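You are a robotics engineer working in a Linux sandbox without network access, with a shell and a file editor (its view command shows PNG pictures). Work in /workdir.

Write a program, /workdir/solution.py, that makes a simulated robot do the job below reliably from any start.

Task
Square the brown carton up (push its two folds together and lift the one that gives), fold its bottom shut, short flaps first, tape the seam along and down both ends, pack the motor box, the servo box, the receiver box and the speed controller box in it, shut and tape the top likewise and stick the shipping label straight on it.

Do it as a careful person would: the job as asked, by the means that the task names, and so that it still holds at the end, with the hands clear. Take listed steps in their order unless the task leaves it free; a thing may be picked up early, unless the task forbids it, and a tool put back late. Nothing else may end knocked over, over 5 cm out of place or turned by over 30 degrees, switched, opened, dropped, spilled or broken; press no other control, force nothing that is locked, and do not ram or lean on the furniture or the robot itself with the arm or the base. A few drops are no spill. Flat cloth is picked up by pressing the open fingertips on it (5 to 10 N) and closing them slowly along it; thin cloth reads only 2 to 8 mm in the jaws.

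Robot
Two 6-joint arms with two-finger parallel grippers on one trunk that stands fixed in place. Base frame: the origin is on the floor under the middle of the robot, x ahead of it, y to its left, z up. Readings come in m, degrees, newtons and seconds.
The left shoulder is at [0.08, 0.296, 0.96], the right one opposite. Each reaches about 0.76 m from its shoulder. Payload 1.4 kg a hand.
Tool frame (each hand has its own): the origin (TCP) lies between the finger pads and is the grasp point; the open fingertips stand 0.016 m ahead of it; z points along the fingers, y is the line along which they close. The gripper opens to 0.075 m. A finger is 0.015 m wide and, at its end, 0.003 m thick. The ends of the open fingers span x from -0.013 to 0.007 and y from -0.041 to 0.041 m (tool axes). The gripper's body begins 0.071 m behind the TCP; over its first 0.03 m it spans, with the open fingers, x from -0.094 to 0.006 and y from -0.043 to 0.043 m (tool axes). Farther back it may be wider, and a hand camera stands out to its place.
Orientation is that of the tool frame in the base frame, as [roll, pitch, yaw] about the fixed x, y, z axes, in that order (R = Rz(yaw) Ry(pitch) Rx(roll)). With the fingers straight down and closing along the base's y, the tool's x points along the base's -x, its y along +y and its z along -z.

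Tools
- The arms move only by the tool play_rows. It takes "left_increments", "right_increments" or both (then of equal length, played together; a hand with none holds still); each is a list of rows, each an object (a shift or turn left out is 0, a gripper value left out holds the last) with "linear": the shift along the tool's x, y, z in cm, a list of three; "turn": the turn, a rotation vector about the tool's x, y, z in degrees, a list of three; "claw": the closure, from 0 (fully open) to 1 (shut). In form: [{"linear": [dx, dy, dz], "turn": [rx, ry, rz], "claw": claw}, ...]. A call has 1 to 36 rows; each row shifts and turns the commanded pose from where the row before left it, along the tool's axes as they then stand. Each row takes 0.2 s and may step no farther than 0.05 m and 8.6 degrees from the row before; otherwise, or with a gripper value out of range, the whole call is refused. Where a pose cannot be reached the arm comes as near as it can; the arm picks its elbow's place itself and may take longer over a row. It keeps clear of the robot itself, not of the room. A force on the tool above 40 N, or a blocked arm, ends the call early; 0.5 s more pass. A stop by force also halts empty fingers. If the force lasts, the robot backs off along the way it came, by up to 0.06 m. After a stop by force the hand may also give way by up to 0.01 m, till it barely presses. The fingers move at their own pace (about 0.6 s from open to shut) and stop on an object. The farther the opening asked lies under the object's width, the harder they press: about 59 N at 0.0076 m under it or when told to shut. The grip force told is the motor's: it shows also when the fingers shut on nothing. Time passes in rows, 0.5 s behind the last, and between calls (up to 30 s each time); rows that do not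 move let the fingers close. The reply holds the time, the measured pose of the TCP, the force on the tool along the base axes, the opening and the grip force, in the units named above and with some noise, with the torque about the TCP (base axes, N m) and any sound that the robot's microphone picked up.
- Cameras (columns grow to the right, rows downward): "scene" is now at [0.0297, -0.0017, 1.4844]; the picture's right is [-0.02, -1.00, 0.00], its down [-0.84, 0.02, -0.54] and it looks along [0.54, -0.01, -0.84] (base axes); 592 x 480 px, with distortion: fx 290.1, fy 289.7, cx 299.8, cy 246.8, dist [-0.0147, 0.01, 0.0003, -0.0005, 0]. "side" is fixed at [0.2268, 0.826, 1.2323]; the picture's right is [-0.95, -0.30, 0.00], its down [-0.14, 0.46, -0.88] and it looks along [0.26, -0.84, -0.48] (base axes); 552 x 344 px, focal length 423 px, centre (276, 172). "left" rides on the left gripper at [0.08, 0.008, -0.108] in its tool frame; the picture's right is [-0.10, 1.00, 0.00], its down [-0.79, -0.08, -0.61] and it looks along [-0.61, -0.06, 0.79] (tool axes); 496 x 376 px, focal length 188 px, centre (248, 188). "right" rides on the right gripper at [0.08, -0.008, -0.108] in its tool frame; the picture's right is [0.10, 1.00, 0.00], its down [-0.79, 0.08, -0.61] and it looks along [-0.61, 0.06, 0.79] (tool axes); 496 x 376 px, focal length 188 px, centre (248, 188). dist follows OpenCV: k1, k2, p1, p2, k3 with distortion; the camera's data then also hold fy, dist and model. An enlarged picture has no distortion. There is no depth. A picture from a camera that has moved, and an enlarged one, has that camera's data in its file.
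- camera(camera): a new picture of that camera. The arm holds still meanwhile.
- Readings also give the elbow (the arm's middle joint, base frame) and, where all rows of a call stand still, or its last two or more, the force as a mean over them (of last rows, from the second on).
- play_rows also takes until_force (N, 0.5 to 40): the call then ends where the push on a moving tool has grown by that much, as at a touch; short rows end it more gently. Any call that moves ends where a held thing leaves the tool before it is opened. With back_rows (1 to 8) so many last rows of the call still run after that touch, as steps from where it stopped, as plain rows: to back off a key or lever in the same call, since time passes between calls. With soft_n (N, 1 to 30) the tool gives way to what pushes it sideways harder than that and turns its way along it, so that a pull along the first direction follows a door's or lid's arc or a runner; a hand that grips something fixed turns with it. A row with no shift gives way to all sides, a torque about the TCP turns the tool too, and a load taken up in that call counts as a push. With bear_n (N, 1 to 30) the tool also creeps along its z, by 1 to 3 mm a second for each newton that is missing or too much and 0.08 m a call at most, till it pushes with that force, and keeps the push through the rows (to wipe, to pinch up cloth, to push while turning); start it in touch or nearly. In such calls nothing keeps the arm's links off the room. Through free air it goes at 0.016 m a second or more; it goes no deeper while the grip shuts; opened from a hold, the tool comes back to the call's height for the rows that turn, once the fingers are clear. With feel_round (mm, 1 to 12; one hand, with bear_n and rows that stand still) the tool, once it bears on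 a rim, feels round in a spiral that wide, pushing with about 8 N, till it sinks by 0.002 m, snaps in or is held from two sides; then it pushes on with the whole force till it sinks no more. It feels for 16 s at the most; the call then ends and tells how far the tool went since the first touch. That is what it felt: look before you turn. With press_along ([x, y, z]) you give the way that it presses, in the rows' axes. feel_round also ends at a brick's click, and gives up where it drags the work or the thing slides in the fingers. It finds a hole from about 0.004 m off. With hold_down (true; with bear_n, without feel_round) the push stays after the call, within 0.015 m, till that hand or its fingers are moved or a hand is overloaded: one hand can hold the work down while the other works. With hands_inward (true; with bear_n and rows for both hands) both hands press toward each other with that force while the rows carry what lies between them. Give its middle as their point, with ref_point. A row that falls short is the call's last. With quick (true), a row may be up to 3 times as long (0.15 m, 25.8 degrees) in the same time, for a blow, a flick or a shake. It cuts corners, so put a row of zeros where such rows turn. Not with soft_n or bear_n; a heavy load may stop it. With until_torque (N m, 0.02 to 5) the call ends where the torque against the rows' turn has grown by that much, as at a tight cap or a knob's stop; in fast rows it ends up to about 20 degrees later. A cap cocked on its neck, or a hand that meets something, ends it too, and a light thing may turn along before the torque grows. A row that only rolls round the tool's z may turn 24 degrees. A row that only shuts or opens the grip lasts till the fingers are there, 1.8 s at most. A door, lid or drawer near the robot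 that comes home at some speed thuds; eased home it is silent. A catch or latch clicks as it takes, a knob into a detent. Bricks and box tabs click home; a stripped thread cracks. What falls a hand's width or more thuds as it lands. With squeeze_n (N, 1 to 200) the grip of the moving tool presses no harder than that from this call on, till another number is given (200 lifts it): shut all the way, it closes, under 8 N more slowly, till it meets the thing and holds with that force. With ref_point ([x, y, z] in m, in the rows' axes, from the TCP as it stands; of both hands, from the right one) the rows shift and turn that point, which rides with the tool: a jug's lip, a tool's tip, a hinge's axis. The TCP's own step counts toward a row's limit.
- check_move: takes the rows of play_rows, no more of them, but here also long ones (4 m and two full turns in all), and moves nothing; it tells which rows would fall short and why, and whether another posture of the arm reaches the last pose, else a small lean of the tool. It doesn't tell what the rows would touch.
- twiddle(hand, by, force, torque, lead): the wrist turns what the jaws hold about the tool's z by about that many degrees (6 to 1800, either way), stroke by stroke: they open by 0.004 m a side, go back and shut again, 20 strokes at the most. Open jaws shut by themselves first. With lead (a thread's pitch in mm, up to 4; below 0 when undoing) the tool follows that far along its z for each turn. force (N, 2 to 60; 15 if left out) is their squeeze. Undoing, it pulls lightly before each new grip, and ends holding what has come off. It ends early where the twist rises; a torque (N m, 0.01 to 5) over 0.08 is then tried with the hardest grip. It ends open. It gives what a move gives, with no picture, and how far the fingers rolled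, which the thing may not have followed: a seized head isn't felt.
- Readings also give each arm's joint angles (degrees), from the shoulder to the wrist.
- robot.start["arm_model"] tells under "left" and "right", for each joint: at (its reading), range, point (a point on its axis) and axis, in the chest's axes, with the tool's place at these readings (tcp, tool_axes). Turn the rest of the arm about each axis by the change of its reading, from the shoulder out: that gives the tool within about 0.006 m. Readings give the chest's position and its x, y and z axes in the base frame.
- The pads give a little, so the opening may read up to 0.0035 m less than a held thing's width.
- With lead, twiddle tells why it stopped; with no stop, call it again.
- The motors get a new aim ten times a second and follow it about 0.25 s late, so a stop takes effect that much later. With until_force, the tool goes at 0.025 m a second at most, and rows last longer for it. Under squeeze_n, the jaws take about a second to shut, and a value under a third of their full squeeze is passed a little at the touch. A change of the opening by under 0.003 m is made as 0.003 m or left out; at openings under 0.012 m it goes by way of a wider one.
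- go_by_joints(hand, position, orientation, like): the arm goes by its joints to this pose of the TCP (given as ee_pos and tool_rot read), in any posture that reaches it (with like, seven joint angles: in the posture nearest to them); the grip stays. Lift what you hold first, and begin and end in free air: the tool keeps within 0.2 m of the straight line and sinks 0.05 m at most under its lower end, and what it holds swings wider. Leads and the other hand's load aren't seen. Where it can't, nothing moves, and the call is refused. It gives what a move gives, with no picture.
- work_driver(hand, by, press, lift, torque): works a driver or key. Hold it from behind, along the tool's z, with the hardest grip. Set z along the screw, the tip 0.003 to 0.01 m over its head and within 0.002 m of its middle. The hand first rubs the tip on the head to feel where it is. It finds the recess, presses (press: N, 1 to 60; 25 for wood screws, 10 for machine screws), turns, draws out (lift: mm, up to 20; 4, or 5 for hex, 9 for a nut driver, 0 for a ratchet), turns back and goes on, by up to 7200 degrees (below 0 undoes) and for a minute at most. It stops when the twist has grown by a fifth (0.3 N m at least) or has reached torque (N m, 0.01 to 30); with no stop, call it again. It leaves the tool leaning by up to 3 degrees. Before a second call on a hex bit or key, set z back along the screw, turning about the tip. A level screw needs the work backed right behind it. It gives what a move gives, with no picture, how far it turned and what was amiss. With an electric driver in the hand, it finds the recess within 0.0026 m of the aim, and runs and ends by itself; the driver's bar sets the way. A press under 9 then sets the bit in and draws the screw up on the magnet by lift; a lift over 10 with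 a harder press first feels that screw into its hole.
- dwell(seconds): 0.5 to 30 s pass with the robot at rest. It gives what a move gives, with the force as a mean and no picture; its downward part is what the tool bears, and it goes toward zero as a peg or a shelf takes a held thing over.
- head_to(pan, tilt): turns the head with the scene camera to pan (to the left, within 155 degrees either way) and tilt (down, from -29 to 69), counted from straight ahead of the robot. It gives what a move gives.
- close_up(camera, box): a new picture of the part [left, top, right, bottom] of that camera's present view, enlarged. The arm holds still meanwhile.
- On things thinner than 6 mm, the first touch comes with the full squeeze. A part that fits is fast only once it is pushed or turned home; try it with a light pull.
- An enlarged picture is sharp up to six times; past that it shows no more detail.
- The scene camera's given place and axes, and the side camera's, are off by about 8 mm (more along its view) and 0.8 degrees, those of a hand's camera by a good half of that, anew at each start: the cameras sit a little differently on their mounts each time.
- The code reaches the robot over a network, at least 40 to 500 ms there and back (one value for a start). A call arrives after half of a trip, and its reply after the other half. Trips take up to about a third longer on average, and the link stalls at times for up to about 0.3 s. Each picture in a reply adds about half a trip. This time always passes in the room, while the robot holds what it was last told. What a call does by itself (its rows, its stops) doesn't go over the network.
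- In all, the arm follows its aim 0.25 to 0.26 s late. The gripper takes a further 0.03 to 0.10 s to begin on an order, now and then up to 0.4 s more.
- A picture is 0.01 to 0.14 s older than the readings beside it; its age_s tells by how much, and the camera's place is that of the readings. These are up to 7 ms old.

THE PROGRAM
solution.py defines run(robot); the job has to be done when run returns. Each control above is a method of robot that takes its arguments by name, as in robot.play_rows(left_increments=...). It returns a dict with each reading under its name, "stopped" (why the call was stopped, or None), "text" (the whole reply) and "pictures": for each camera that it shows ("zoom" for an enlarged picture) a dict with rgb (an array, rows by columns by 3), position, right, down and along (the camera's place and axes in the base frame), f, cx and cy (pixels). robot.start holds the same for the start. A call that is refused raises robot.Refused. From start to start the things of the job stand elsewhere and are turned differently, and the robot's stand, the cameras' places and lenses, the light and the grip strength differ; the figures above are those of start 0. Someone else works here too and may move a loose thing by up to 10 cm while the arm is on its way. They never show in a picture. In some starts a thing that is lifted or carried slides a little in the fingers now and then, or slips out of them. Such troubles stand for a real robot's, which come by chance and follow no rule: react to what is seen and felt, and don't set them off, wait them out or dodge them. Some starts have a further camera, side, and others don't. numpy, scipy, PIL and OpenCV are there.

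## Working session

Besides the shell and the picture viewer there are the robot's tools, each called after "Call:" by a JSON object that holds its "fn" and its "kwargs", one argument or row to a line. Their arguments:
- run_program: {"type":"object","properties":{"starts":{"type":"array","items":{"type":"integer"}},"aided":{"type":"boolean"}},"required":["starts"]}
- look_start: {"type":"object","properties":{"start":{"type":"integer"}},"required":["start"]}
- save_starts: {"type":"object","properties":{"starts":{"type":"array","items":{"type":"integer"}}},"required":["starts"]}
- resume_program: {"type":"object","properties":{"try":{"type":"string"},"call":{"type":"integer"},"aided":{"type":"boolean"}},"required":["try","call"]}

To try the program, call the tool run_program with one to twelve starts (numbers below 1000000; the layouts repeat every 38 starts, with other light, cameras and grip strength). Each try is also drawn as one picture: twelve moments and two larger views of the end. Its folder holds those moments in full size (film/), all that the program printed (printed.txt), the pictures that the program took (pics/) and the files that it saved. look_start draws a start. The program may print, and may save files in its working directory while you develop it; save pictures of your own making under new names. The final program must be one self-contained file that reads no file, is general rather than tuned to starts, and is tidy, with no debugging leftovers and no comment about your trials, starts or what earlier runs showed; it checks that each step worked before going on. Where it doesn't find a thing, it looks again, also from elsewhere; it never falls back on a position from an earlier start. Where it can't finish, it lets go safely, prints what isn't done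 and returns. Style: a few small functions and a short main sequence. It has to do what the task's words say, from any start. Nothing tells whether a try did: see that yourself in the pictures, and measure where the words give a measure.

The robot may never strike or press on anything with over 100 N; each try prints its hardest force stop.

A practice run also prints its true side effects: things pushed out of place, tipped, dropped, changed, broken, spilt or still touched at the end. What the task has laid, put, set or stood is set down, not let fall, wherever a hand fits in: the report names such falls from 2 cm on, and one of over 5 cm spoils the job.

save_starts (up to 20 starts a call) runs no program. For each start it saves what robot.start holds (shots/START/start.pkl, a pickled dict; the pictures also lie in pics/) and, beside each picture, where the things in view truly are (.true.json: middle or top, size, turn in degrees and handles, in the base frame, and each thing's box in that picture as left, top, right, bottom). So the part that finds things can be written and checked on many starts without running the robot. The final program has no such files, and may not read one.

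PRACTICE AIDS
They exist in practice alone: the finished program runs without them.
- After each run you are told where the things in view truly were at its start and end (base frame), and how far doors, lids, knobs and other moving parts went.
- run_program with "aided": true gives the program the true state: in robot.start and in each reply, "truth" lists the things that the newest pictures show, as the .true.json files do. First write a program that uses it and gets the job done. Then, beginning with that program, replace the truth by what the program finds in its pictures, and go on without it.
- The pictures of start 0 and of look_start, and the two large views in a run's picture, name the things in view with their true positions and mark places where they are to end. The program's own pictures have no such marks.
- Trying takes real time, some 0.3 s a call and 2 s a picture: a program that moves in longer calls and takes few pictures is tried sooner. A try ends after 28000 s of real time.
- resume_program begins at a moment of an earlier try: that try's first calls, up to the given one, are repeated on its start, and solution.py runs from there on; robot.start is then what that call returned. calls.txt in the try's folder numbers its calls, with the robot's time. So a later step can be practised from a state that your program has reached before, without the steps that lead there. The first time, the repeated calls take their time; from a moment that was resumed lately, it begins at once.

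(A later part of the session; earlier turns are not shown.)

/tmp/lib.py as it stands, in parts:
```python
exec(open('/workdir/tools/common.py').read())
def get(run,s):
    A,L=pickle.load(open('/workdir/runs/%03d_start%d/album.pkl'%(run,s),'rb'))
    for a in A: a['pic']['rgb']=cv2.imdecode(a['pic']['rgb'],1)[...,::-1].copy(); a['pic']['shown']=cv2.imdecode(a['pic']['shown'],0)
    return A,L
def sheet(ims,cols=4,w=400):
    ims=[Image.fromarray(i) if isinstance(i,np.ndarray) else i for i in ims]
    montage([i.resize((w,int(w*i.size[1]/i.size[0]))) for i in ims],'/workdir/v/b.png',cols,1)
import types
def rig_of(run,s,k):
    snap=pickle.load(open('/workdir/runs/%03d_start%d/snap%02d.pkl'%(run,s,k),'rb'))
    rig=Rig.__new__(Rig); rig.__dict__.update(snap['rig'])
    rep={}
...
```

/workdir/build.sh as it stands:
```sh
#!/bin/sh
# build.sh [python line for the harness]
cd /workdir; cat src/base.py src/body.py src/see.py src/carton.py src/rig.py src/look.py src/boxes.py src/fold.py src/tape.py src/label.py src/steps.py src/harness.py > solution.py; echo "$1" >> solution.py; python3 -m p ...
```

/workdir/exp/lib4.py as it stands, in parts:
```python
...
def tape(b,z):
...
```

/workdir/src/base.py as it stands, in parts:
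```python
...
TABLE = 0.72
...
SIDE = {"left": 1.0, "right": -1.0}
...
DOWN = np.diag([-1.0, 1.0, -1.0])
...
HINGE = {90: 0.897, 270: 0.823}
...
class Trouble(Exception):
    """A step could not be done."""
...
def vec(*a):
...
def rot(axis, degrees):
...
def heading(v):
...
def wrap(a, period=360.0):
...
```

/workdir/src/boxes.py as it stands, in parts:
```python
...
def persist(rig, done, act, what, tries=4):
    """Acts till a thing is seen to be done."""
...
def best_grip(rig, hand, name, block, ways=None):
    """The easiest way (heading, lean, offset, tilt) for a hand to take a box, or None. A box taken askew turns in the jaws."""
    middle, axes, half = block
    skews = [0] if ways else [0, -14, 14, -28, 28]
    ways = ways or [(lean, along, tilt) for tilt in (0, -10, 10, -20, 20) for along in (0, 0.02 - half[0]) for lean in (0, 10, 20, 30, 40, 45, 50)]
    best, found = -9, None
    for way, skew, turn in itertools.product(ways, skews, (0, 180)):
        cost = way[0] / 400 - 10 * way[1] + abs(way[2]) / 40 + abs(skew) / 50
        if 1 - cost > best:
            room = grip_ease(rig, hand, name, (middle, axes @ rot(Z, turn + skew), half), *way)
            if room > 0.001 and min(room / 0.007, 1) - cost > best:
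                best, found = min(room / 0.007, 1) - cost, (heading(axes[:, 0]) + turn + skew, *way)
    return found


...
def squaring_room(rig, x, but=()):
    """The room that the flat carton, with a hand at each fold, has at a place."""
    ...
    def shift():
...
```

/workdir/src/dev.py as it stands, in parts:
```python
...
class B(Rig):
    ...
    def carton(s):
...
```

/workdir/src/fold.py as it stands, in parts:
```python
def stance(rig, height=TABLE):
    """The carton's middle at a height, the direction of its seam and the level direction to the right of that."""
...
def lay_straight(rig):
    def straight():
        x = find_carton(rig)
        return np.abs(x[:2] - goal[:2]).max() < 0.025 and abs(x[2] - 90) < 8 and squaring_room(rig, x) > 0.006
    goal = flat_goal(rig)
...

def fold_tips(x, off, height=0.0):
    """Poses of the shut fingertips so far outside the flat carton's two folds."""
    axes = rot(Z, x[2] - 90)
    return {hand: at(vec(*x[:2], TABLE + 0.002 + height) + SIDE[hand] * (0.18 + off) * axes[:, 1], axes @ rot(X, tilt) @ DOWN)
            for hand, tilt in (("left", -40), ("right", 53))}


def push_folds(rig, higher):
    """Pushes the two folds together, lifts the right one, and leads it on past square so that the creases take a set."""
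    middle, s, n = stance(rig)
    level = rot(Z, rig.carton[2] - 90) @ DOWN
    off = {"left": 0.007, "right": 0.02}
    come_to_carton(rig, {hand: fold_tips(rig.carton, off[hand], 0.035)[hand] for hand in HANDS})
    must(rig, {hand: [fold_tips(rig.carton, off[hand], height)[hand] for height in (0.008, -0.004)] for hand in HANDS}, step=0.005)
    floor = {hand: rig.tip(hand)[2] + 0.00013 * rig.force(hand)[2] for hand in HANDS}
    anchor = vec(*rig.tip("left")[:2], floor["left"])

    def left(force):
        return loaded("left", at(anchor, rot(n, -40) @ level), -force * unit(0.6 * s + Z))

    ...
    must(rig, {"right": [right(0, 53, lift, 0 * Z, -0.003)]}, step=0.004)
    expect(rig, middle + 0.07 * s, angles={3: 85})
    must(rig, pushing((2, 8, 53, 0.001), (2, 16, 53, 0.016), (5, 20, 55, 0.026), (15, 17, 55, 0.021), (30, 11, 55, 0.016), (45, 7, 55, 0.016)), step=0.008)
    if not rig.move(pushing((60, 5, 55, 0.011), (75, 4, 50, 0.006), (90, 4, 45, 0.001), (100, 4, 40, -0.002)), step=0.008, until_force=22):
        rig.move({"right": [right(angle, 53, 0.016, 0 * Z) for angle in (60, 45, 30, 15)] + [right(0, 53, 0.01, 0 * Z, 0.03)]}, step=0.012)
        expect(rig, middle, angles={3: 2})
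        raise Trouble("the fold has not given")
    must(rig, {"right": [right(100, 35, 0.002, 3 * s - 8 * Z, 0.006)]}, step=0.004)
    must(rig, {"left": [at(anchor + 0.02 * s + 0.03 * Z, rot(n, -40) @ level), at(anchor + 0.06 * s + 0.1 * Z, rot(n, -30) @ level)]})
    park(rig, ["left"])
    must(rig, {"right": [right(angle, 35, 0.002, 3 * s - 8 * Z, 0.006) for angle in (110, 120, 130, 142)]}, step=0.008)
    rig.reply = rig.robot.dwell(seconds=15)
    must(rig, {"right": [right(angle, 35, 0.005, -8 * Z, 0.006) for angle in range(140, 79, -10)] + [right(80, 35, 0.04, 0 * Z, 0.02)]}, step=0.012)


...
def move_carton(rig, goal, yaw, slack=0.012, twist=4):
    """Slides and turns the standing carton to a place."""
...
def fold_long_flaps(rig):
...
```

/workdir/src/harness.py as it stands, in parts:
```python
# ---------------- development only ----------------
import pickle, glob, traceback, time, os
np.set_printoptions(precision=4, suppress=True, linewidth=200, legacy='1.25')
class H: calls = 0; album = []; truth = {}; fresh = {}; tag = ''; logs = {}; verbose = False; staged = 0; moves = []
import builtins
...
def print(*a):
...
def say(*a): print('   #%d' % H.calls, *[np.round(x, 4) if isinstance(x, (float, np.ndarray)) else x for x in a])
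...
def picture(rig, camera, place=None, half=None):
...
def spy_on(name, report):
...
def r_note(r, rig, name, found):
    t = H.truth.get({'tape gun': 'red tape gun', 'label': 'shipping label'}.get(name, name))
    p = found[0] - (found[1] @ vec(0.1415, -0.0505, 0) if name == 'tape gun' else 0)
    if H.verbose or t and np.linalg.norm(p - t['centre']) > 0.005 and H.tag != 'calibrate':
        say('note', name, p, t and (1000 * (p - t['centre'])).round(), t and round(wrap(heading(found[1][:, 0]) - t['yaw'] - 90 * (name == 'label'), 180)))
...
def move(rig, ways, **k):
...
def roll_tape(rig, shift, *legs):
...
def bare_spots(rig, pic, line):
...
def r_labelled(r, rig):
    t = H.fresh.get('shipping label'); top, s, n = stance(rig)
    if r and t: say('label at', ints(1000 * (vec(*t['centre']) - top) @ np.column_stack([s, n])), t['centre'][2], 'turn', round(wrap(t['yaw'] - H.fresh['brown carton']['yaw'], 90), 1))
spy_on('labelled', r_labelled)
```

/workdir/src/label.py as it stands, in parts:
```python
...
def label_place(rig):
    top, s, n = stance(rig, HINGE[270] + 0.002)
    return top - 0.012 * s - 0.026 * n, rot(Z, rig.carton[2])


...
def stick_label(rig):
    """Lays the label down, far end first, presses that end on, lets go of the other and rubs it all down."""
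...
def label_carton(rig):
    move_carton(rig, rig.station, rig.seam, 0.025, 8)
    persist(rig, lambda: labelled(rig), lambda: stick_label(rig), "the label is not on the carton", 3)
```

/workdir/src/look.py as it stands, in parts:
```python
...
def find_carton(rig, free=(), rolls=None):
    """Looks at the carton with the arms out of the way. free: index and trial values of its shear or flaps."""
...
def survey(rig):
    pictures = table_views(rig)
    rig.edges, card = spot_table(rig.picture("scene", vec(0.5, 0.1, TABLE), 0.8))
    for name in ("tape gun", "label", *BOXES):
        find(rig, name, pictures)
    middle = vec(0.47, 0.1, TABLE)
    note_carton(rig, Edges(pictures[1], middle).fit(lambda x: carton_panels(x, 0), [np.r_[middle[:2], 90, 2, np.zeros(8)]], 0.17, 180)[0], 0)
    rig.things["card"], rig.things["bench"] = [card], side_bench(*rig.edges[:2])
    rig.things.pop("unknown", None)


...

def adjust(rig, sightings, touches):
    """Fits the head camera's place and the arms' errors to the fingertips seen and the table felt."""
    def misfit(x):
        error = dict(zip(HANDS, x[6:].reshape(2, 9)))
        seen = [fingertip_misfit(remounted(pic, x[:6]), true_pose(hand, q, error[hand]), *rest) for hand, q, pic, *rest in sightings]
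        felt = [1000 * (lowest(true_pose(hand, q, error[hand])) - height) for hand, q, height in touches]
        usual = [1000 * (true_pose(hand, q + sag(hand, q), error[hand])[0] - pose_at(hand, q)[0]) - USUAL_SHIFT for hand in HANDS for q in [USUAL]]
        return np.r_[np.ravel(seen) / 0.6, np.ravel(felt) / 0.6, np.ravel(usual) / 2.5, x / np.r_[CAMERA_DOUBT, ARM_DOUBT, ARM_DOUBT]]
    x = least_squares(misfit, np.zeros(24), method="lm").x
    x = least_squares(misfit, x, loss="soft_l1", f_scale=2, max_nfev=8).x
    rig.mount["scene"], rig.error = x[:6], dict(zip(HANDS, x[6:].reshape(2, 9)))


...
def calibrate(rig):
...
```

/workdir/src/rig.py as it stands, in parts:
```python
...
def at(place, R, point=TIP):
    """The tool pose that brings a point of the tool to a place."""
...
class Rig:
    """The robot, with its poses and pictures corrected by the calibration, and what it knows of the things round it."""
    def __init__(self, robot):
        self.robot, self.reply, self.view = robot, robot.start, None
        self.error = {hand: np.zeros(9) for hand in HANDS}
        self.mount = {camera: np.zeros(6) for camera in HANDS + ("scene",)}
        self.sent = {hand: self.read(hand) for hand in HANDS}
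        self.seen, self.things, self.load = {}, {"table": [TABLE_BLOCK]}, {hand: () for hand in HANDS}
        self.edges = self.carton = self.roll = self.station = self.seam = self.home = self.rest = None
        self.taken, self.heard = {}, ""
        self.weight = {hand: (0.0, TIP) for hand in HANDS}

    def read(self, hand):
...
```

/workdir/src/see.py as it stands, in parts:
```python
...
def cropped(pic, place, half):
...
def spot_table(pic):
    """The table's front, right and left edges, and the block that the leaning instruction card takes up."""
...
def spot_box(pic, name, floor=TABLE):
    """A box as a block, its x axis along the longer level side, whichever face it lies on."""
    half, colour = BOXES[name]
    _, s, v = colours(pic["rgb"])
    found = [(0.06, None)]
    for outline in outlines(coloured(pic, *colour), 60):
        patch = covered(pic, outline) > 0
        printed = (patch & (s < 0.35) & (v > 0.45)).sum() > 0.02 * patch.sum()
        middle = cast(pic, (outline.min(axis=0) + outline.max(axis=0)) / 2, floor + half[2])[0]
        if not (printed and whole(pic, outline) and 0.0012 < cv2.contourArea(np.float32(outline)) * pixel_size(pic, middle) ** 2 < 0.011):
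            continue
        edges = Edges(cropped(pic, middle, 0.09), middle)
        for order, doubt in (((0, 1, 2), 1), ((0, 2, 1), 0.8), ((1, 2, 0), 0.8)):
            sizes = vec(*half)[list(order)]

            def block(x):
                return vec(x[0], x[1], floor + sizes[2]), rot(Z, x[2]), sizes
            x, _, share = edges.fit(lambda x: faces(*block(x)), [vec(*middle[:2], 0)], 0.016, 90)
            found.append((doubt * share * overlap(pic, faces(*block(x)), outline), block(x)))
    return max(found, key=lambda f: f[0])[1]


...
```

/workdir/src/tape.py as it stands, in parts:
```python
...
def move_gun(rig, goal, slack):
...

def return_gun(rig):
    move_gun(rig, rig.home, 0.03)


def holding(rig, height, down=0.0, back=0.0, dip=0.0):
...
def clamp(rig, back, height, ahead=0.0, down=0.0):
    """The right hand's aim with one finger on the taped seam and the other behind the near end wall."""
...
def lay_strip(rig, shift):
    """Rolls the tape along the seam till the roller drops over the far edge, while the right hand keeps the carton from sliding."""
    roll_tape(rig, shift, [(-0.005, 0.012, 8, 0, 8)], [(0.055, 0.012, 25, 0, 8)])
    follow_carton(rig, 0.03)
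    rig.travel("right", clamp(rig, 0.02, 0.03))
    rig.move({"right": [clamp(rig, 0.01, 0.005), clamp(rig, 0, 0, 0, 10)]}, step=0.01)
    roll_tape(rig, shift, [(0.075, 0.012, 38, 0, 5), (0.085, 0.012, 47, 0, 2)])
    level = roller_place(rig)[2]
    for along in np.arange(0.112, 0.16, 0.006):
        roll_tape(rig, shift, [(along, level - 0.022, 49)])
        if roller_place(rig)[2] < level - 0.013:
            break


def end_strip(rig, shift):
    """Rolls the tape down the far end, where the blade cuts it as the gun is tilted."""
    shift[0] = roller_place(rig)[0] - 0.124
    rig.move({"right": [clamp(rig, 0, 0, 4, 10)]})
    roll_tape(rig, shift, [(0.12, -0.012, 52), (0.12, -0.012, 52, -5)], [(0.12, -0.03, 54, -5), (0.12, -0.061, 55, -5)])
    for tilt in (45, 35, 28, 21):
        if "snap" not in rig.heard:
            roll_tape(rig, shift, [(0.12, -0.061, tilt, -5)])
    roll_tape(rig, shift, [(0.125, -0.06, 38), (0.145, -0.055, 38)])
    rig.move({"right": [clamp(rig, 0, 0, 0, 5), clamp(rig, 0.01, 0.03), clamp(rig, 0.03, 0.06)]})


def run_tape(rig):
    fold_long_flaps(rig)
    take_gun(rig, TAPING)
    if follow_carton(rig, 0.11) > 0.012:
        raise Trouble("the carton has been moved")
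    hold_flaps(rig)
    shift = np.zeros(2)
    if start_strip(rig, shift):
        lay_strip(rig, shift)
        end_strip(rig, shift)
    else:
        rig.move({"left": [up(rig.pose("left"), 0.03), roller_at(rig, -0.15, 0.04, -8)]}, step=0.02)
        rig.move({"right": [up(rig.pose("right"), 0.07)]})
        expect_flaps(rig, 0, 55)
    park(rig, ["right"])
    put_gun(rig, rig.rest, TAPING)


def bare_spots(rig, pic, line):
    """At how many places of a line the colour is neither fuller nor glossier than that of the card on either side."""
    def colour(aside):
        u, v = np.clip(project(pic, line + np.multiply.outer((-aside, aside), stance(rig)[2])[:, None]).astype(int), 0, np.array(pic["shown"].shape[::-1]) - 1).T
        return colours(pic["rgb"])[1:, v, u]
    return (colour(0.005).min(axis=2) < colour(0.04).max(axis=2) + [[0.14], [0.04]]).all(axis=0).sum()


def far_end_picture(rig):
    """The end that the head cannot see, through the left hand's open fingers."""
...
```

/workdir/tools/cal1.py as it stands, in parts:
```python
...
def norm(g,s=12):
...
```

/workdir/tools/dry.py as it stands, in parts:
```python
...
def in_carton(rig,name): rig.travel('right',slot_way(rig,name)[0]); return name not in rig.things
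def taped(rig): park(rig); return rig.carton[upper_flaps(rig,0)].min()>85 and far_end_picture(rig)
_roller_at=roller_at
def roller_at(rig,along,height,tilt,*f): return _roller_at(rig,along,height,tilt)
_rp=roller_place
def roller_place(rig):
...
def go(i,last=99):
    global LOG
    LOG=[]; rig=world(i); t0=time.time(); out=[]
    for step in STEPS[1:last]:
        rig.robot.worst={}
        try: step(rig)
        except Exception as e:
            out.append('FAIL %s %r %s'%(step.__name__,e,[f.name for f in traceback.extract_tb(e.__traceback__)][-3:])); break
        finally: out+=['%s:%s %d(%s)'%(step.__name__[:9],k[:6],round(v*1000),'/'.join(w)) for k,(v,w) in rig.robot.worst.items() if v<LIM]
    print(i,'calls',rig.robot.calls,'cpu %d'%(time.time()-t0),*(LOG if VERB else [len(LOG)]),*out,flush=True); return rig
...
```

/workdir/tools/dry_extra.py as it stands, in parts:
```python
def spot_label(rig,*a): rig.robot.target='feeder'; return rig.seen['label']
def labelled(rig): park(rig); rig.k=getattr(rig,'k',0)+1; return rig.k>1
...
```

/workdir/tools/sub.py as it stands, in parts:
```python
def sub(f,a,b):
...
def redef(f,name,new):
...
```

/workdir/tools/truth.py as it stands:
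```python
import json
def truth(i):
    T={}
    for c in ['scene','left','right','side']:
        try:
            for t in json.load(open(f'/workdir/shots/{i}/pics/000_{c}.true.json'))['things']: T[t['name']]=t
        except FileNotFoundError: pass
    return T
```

View /workdir/v/b.png

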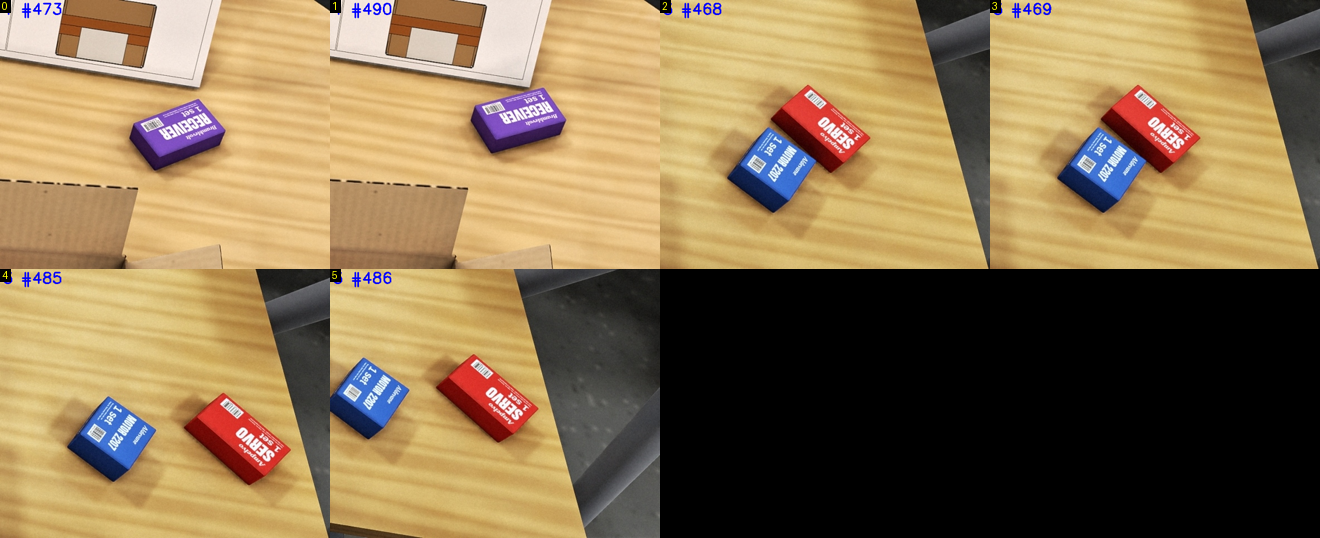

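```bash
cd /workdir; cat > /tmp/e.py <<'E'
exec(open('/workdir/tools/sub.py').read())
redef('fold','fold_tips','''def fold_tips(x, off, height=0.0):
    """Poses of the shut fingertips so far outside the flat carton's two folds."""
    axes = rot(Z, x[2] - 90)
    return {hand: at(vec(*x[:2], TABLE + 0.002 + height) + SIDE[hand] * (0.18 + off) * axes[:, 1], axes @ rot(Z, swing) @ rot(X, tilt) @ DOWN)
            for hand, swing, tilt in (("left", 10, -40), ("right", 0, 53))}
''')
sub('fold','''    level = rot(Z, rig.carton[2] - 90) @ DOWN
''','''    level, stop = rot(Z, rig.carton[2] - 90) @ DOWN, fold_tips(rig.carton, 0)["left"][1]
''')
sub('fold','at(anchor, rot(n, -40) @ level)','at(anchor, stop)')
sub('fold','[at(anchor + 0.02 * s + 0.03 * Z, rot(n, -40) @ level), at(anchor + 0.06 * s + 0.1 * Z, rot(n, -30) @ level)]','[at(anchor + 0.02 * s + 0.03 * Z, stop), at(anchor + 0.06 * s + 0.1 * Z, rot(n, 10) @ stop)]')
sub('fold','squaring_room(rig, x) > 0.006','squaring_room(rig, x) > min(0.006, squaring_room(rig, goal) - 0.015)')
sub('tape','''    level = roller_place(rig)[2]
    for along in np.arange(0.112, 0.16, 0.006):
        roll_tape(rig, shift, [(along, level - 0.022, 49)])
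        if roller_place(rig)[2] < level - 0.013:
            break
''','''    edge, _, level = roller_place(rig)
    for along in np.arange(0.112, 0.16, 0.006):
        roll_tape(rig, shift, [(along, level - 0.022, 49)])
        ahead, _, height = roller_place(rig)
        if height < level - 0.013:
            break
        if height > level - 0.005:
            edge = ahead
    shift[0] = np.clip(edge + 0.019, ahead - 0.02, ahead - 0.002) - 0.12
''')
sub('tape','''    shift[0] = roller_place(rig)[0] - 0.124
    rig.move({"right": [clamp(rig, 0, 0, 4, 10)]})
    roll_tape(rig, shift, [(0.12, -0.012, 52), (0.12, -0.012, 52, -5)], [(0.12, -0.03, 54, -5), (0.12, -0.061, 55, -5)])
''','''    rig.move({"right": [clamp(rig, 0, 0, 4, 10)]})
    rig.heard = ""
    roll_tape(rig, shift, [(0.12, -0.012, 52), (0.12, -0.012, 52, -5)])
    for _ in range(2):
        if "rip" not in rig.heard:
            shift[0] -= 0.005
            roll_tape(rig, shift, [(0.12, -0.012, 52, -5)])
    roll_tape(rig, shift, [(0.12, -0.03, 54, -5), (0.12, -0.061, 55, -5)])
''')
sub('tape','''def run_tape(rig):
    fold_long_flaps(rig)
''','''def run_tape(rig):
    if bare_seam(rig) > 7:
        fold_long_flaps(rig)
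    else:
        move_carton(rig, rig.station, rig.seam)
''')
sub('tape','''    return (colour(0.005).min(axis=2) < colour(0.04).max(axis=2) + [[0.14], [0.04]]).all(axis=0).sum()
''','''    return ((1, 2) @ np.maximum(colour(0.005).min(axis=2) - colour(0.04).max(axis=2), 0) < 0.11).sum()


def tail(rig, end):
    """Places down the near (-1) or the far (1) end of the carton that the tape should cover."""
    top, s, _ = stance(rig, HINGE[rig.roll] + 0.002)
    return [top + 0.109 * end * s - depth * Z for depth in (0.012, 0.018, 0.024)]


def bare_seam(rig):
    """At how many of fifteen places along the seam and down the near end the head sees no tape."""
    find_carton(rig)
    top, s, _ = stance(rig, HINGE[rig.roll] + 0.002)
    return bare_spots(rig, rig.picture("scene", top, 0.2), [top + along * s for along in np.linspace(-0.095, 0.095, 12)] + tail(rig, -1))
''')
redef('tape','taped','''def taped(rig):
    """Whether the tape shows along the seam and down both ends."""
    return bare_seam(rig) <= 1 and bare_spots(rig, far_end_picture(rig), tail(rig, 1)) <= 1
''')
sub('boxes','''        if 1 - cost > best:
''','''        if 1 - cost > best and (way[1] == 0 or abs(skew) < 20):
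''')
sub('see','((0, 2, 1), 0.8), ((1, 2, 0), 0.8)','((0, 2, 1), 0.7), ((1, 2, 0), 0.7)')
E
python3 /tmp/e.py; cat tools/sub.py | head -n 20; grep -n "def taped" tools/dry.py; cat tools/dry_extra.py 2>/dev/null | head -n 40
```

```text
def sub(f,a,b):
    f='/workdir/src/%s.py'%f; s=open(f).read(); assert s.count(a)==1,(f,a,s.count(a)); open(f,'w').write(s.replace(a,b))
def redef(f,name,new):
    import re
    f='/workdir/src/%s.py'%f; s=open(f).read()
    m=re.search(r'^def %s\(.*?(?=^\n\n(?:def|class|#|[A-Z]) ?|\Z)'%name,s,re.S|re.M); assert m,name
    s=s[:m.start()]+(new.strip('\n')+'\n' if new else '')+s[m.end()+(0 if new else 2):]; open(f,'w').write(s)
def add(f,new):
    open('/workdir/src/%s.py'%f,'a').write('\n\n'+new.strip('\n')+'\n')
60:def taped(rig): park(rig); return rig.carton[upper_flaps(rig,0)].min()>85 and far_end_picture(rig)
def spot_label(rig,*a): rig.robot.target='feeder'; return rig.seen['label']
def labelled(rig): park(rig); rig.k=getattr(rig,'k',0)+1; return rig.k>1
_g2=Rig.grip
def grip(rig,hand,opening,**k):
    if rig.robot.target=='feeder': return _grip(rig,hand,opening,**k)
    return _g2(rig,hand,opening,**k)
Rig.grip=grip
```

```bash
cd /workdir; echo "def bare_seam(rig): return 12" >> tools/dry_extra.py; cat > src/steps.py <<'E'


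def get_ready(rig):
    persist(rig, lambda: rig.ready, lambda: calibrate(rig), "the things on the table are not to be found", 2)


def wind_up(rig):
    """Lets go of everything, puts the tape gun back and takes the hands away, as far as that can be done."""
    for step in (let_go, return_gun, park):
        try:
            step(rig)
        except Trouble as trouble:
            print("Not tidied up, since %s." % trouble)


JOB = {"find the things and make room": (get_ready, clear_table),
       "square the carton up": (lay_straight, square_up, stand_up),
       "shut and tape the bottom": (fold_short_flaps, ready_gun, tape_seam),
       "pack the four boxes": (turn_upright, spread_short_flaps, spread_long_flaps, pack),
       "shut and tape the top": (fold_short_flaps, tape_seam, return_gun),
       "stick the label on": (label_carton,)}


def run(robot):
    rig, left = Rig(robot), list(JOB)
    try:
        for steps in JOB.values():
            for step in steps:
                step(rig)
            left.pop(0)
        print("The carton is packed, taped and labelled.")
    except Exception as trouble:
        print("Stopped, since %s. Not done: %s." % (trouble, "; ".join(left)))
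        wind_up(rig)
E
cat > /tmp/e.py <<'E'
exec(open('/workdir/tools/sub.py').read())
sub('harness','import pickle, glob, traceback, time, os\n','import pickle, glob, traceback, time, os\nSTEPS = [step for steps in JOB.values() for step in steps]\n')
sub('rig','self.taken, self.heard = {}, ""','self.taken, self.heard, self.ready = {}, "", False')
sub('look','''    adjust(rig, sightings, touches)
    survey(rig)
''','''    adjust(rig, sightings, touches)
    survey(rig)
    rig.ready = True
''')
sub('look','''    rig.edges, card = spot_table(rig.picture("scene", vec(0.5, 0.1, TABLE), 0.8))
''','''    table = next(filter(None, (spot_table(rig.picture("scene", vec(0.5, 0.1, TABLE), half)) for half in (0.8, 0.7, 0.9))), None)
    if table is None:
        raise Trouble("the table and its instruction card are not to be seen")
    rig.edges, card = table
''')
sub('tape','''def return_gun(rig):
    move_gun(rig, rig.home, 0.03)
''','''def return_gun(rig):
    if rig.home:
        move_gun(rig, rig.home, 0.03)
''')
sub('harness',"H.tag != 'calibrate'","H.tag != 'get_ready'")
E
python3 /tmp/e.py; sed -i 's/for step in STEPS\[1:last\]/for step in [s for ss in JOB.values() for s in ss][1:last]/' tools/dry.py; (python3 tools/dry.py > /tmp/dry.out 2>&1 &) ; cat > /tmp/a.py <<'E'
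exec(open('/tmp/lib.py').read())
ims=[]
for s in (1,3,5):
    A,L=get(109,s)
    B=[a for a in A if a['tag']=='label_carton']
    a=[a for a in B if 'args' in a and a['args'][0]==0.11][-1]; t=a['truth'].get('shipping label'); print(s,t and (t['centre'],t['yaw']),a['fit'][:3])
    ims.append(cropped(a['pic'],vec(*a['fit'][:2],0.87),0.17)['rgb'])
for s in (1,3,5):
    ims.append(get(109,s)[0][-1]['pic']['rgb'])
sheet(ims,3,440)
E
python3 /tmp/a.py
```

```text
1 ([0.432, 0.071, 0.883], -57.0) [ 0.445   0.0584 34.757 ]
3 ([0.432, 0.1, 0.883], -58.0) [ 0.4407  0.0766 33.4187]
5 ([0.422, 0.104, 0.883], -55.0) [ 0.4395  0.0751 34.8384]
```

View /workdir/v/b.png

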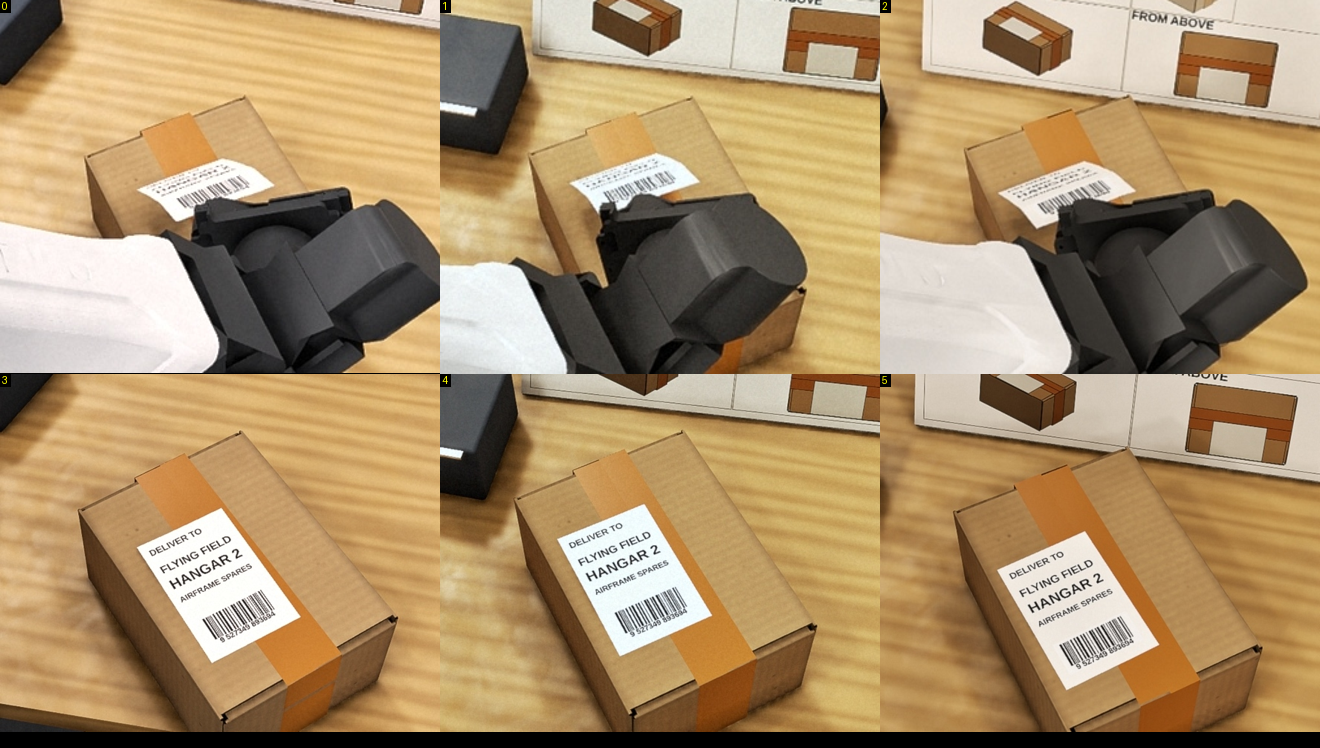

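```bash
cd /workdir; cat > /tmp/e.py <<'E'
exec(open('/workdir/tools/sub.py').read())
sub('steps','(fold_short_flaps, ready_gun, tape_seam)','(fold_short_flaps, ready_gun, fold_long_flaps, tape_seam)')
sub('steps','(fold_short_flaps, tape_seam, return_gun)','(fold_short_flaps, fold_long_flaps, tape_seam, return_gun)')
sub('label','top - 0.012 * s - 0.026 * n','top - 0.012 * s - 0.022 * n')
redef('label','labelled','''def label_skew(rig):
    """By how many degrees the label on the carton is turned against the seam, or None if there is none."""
    find_carton(rig)
    top = stance(rig, HINGE[270] + 0.002)[0]
    label = spot_label(rig.picture("scene", top, 0.16), top[2])
    if label is not None and np.linalg.norm(label[0] - top) < 0.07:
        return abs(wrap(heading(label[1][:, 0]) - rig.carton[2], 90))
''')
sub('label','''    persist(rig, lambda: labelled(rig), lambda: stick_label(rig), "the label is not on the carton", 3)
''','''    persist(rig, lambda: label_skew(rig) is not None, lambda: stick_label(rig), "the label is not on the carton", 3)
    if (label_skew(rig) or 0) > 8:
        raise Trouble("the label has stuck askew")
''')
sub('harness',"if r and t: say('label at'","if r is not None and t: say('label at', round(r, 1)")
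sub('harness',"spy_on('labelled'","spy_on('label_skew'")
E
python3 /tmp/e.py; sed -i 's/^def labelled(rig):.*/def label_skew(rig): park(rig); rig.k=getattr(rig,"k",0)+1; return 0 if rig.k>1 else None/' tools/dry_extra.py; sleep 200; sed -E 's/tape_seam:arms -?[0-3]\(start_strip.roll_tape\)//g; s/calls [0-9]+ cpu [0-9]+//' /tmp/dry.out | tr -s ' ' | tr '\n' ';'; pgrep -f dry.py
```

```text
1 4 ;0 5 ;2 4 ;3 3 ;4 3 ;5 5 ;6 1 square_up:feeder 1(square_up/push_folds) ;7 3 ;8 3 pack:motor 0(take_box/pick_up) ;9 3 ;10 3 ;11 3 pack:motor 0(take_box/pick_up) ;12 6 ;13 2 ;15 2 ;14 4 pack:bench 1(take_box/pick_up) ;16 5 ;17 3 ;18 4 ;19 2 ;20 3 ;21 7 ;22 2 ;23 6 ;24 5 ;26 2 pack:servo 0(take_box/pick_up) ;25 7 ;27 3 ;28 3 ;30 6 ;29 7 ;31 3 ;32 3 pack:motor 1(take_box/pick_up) ;33 3 ;34 3 ;15875
15882
15883
```

```bash
cd /workdir; sleep 20; tail -n 3 /tmp/dry.out | cut -c1-200; ./build.sh "ROLLS=1"
```

```text
35 calls 353 cpu 13 4 tape_seam:arms -1(start_strip/roll_tape) tape_seam:arms -3(start_strip/roll_tape)
36 calls 330 cpu 11 2 tape_seam:arms -1(start_strip/roll_tape) tape_seam:arms -3(start_strip/roll_tape)
37 calls 340 cpu 12 3 tape_seam:arms -1(start_strip/roll_tape) tape_seam:arms -3(start_strip/roll_tape)
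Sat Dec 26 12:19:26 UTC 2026
```

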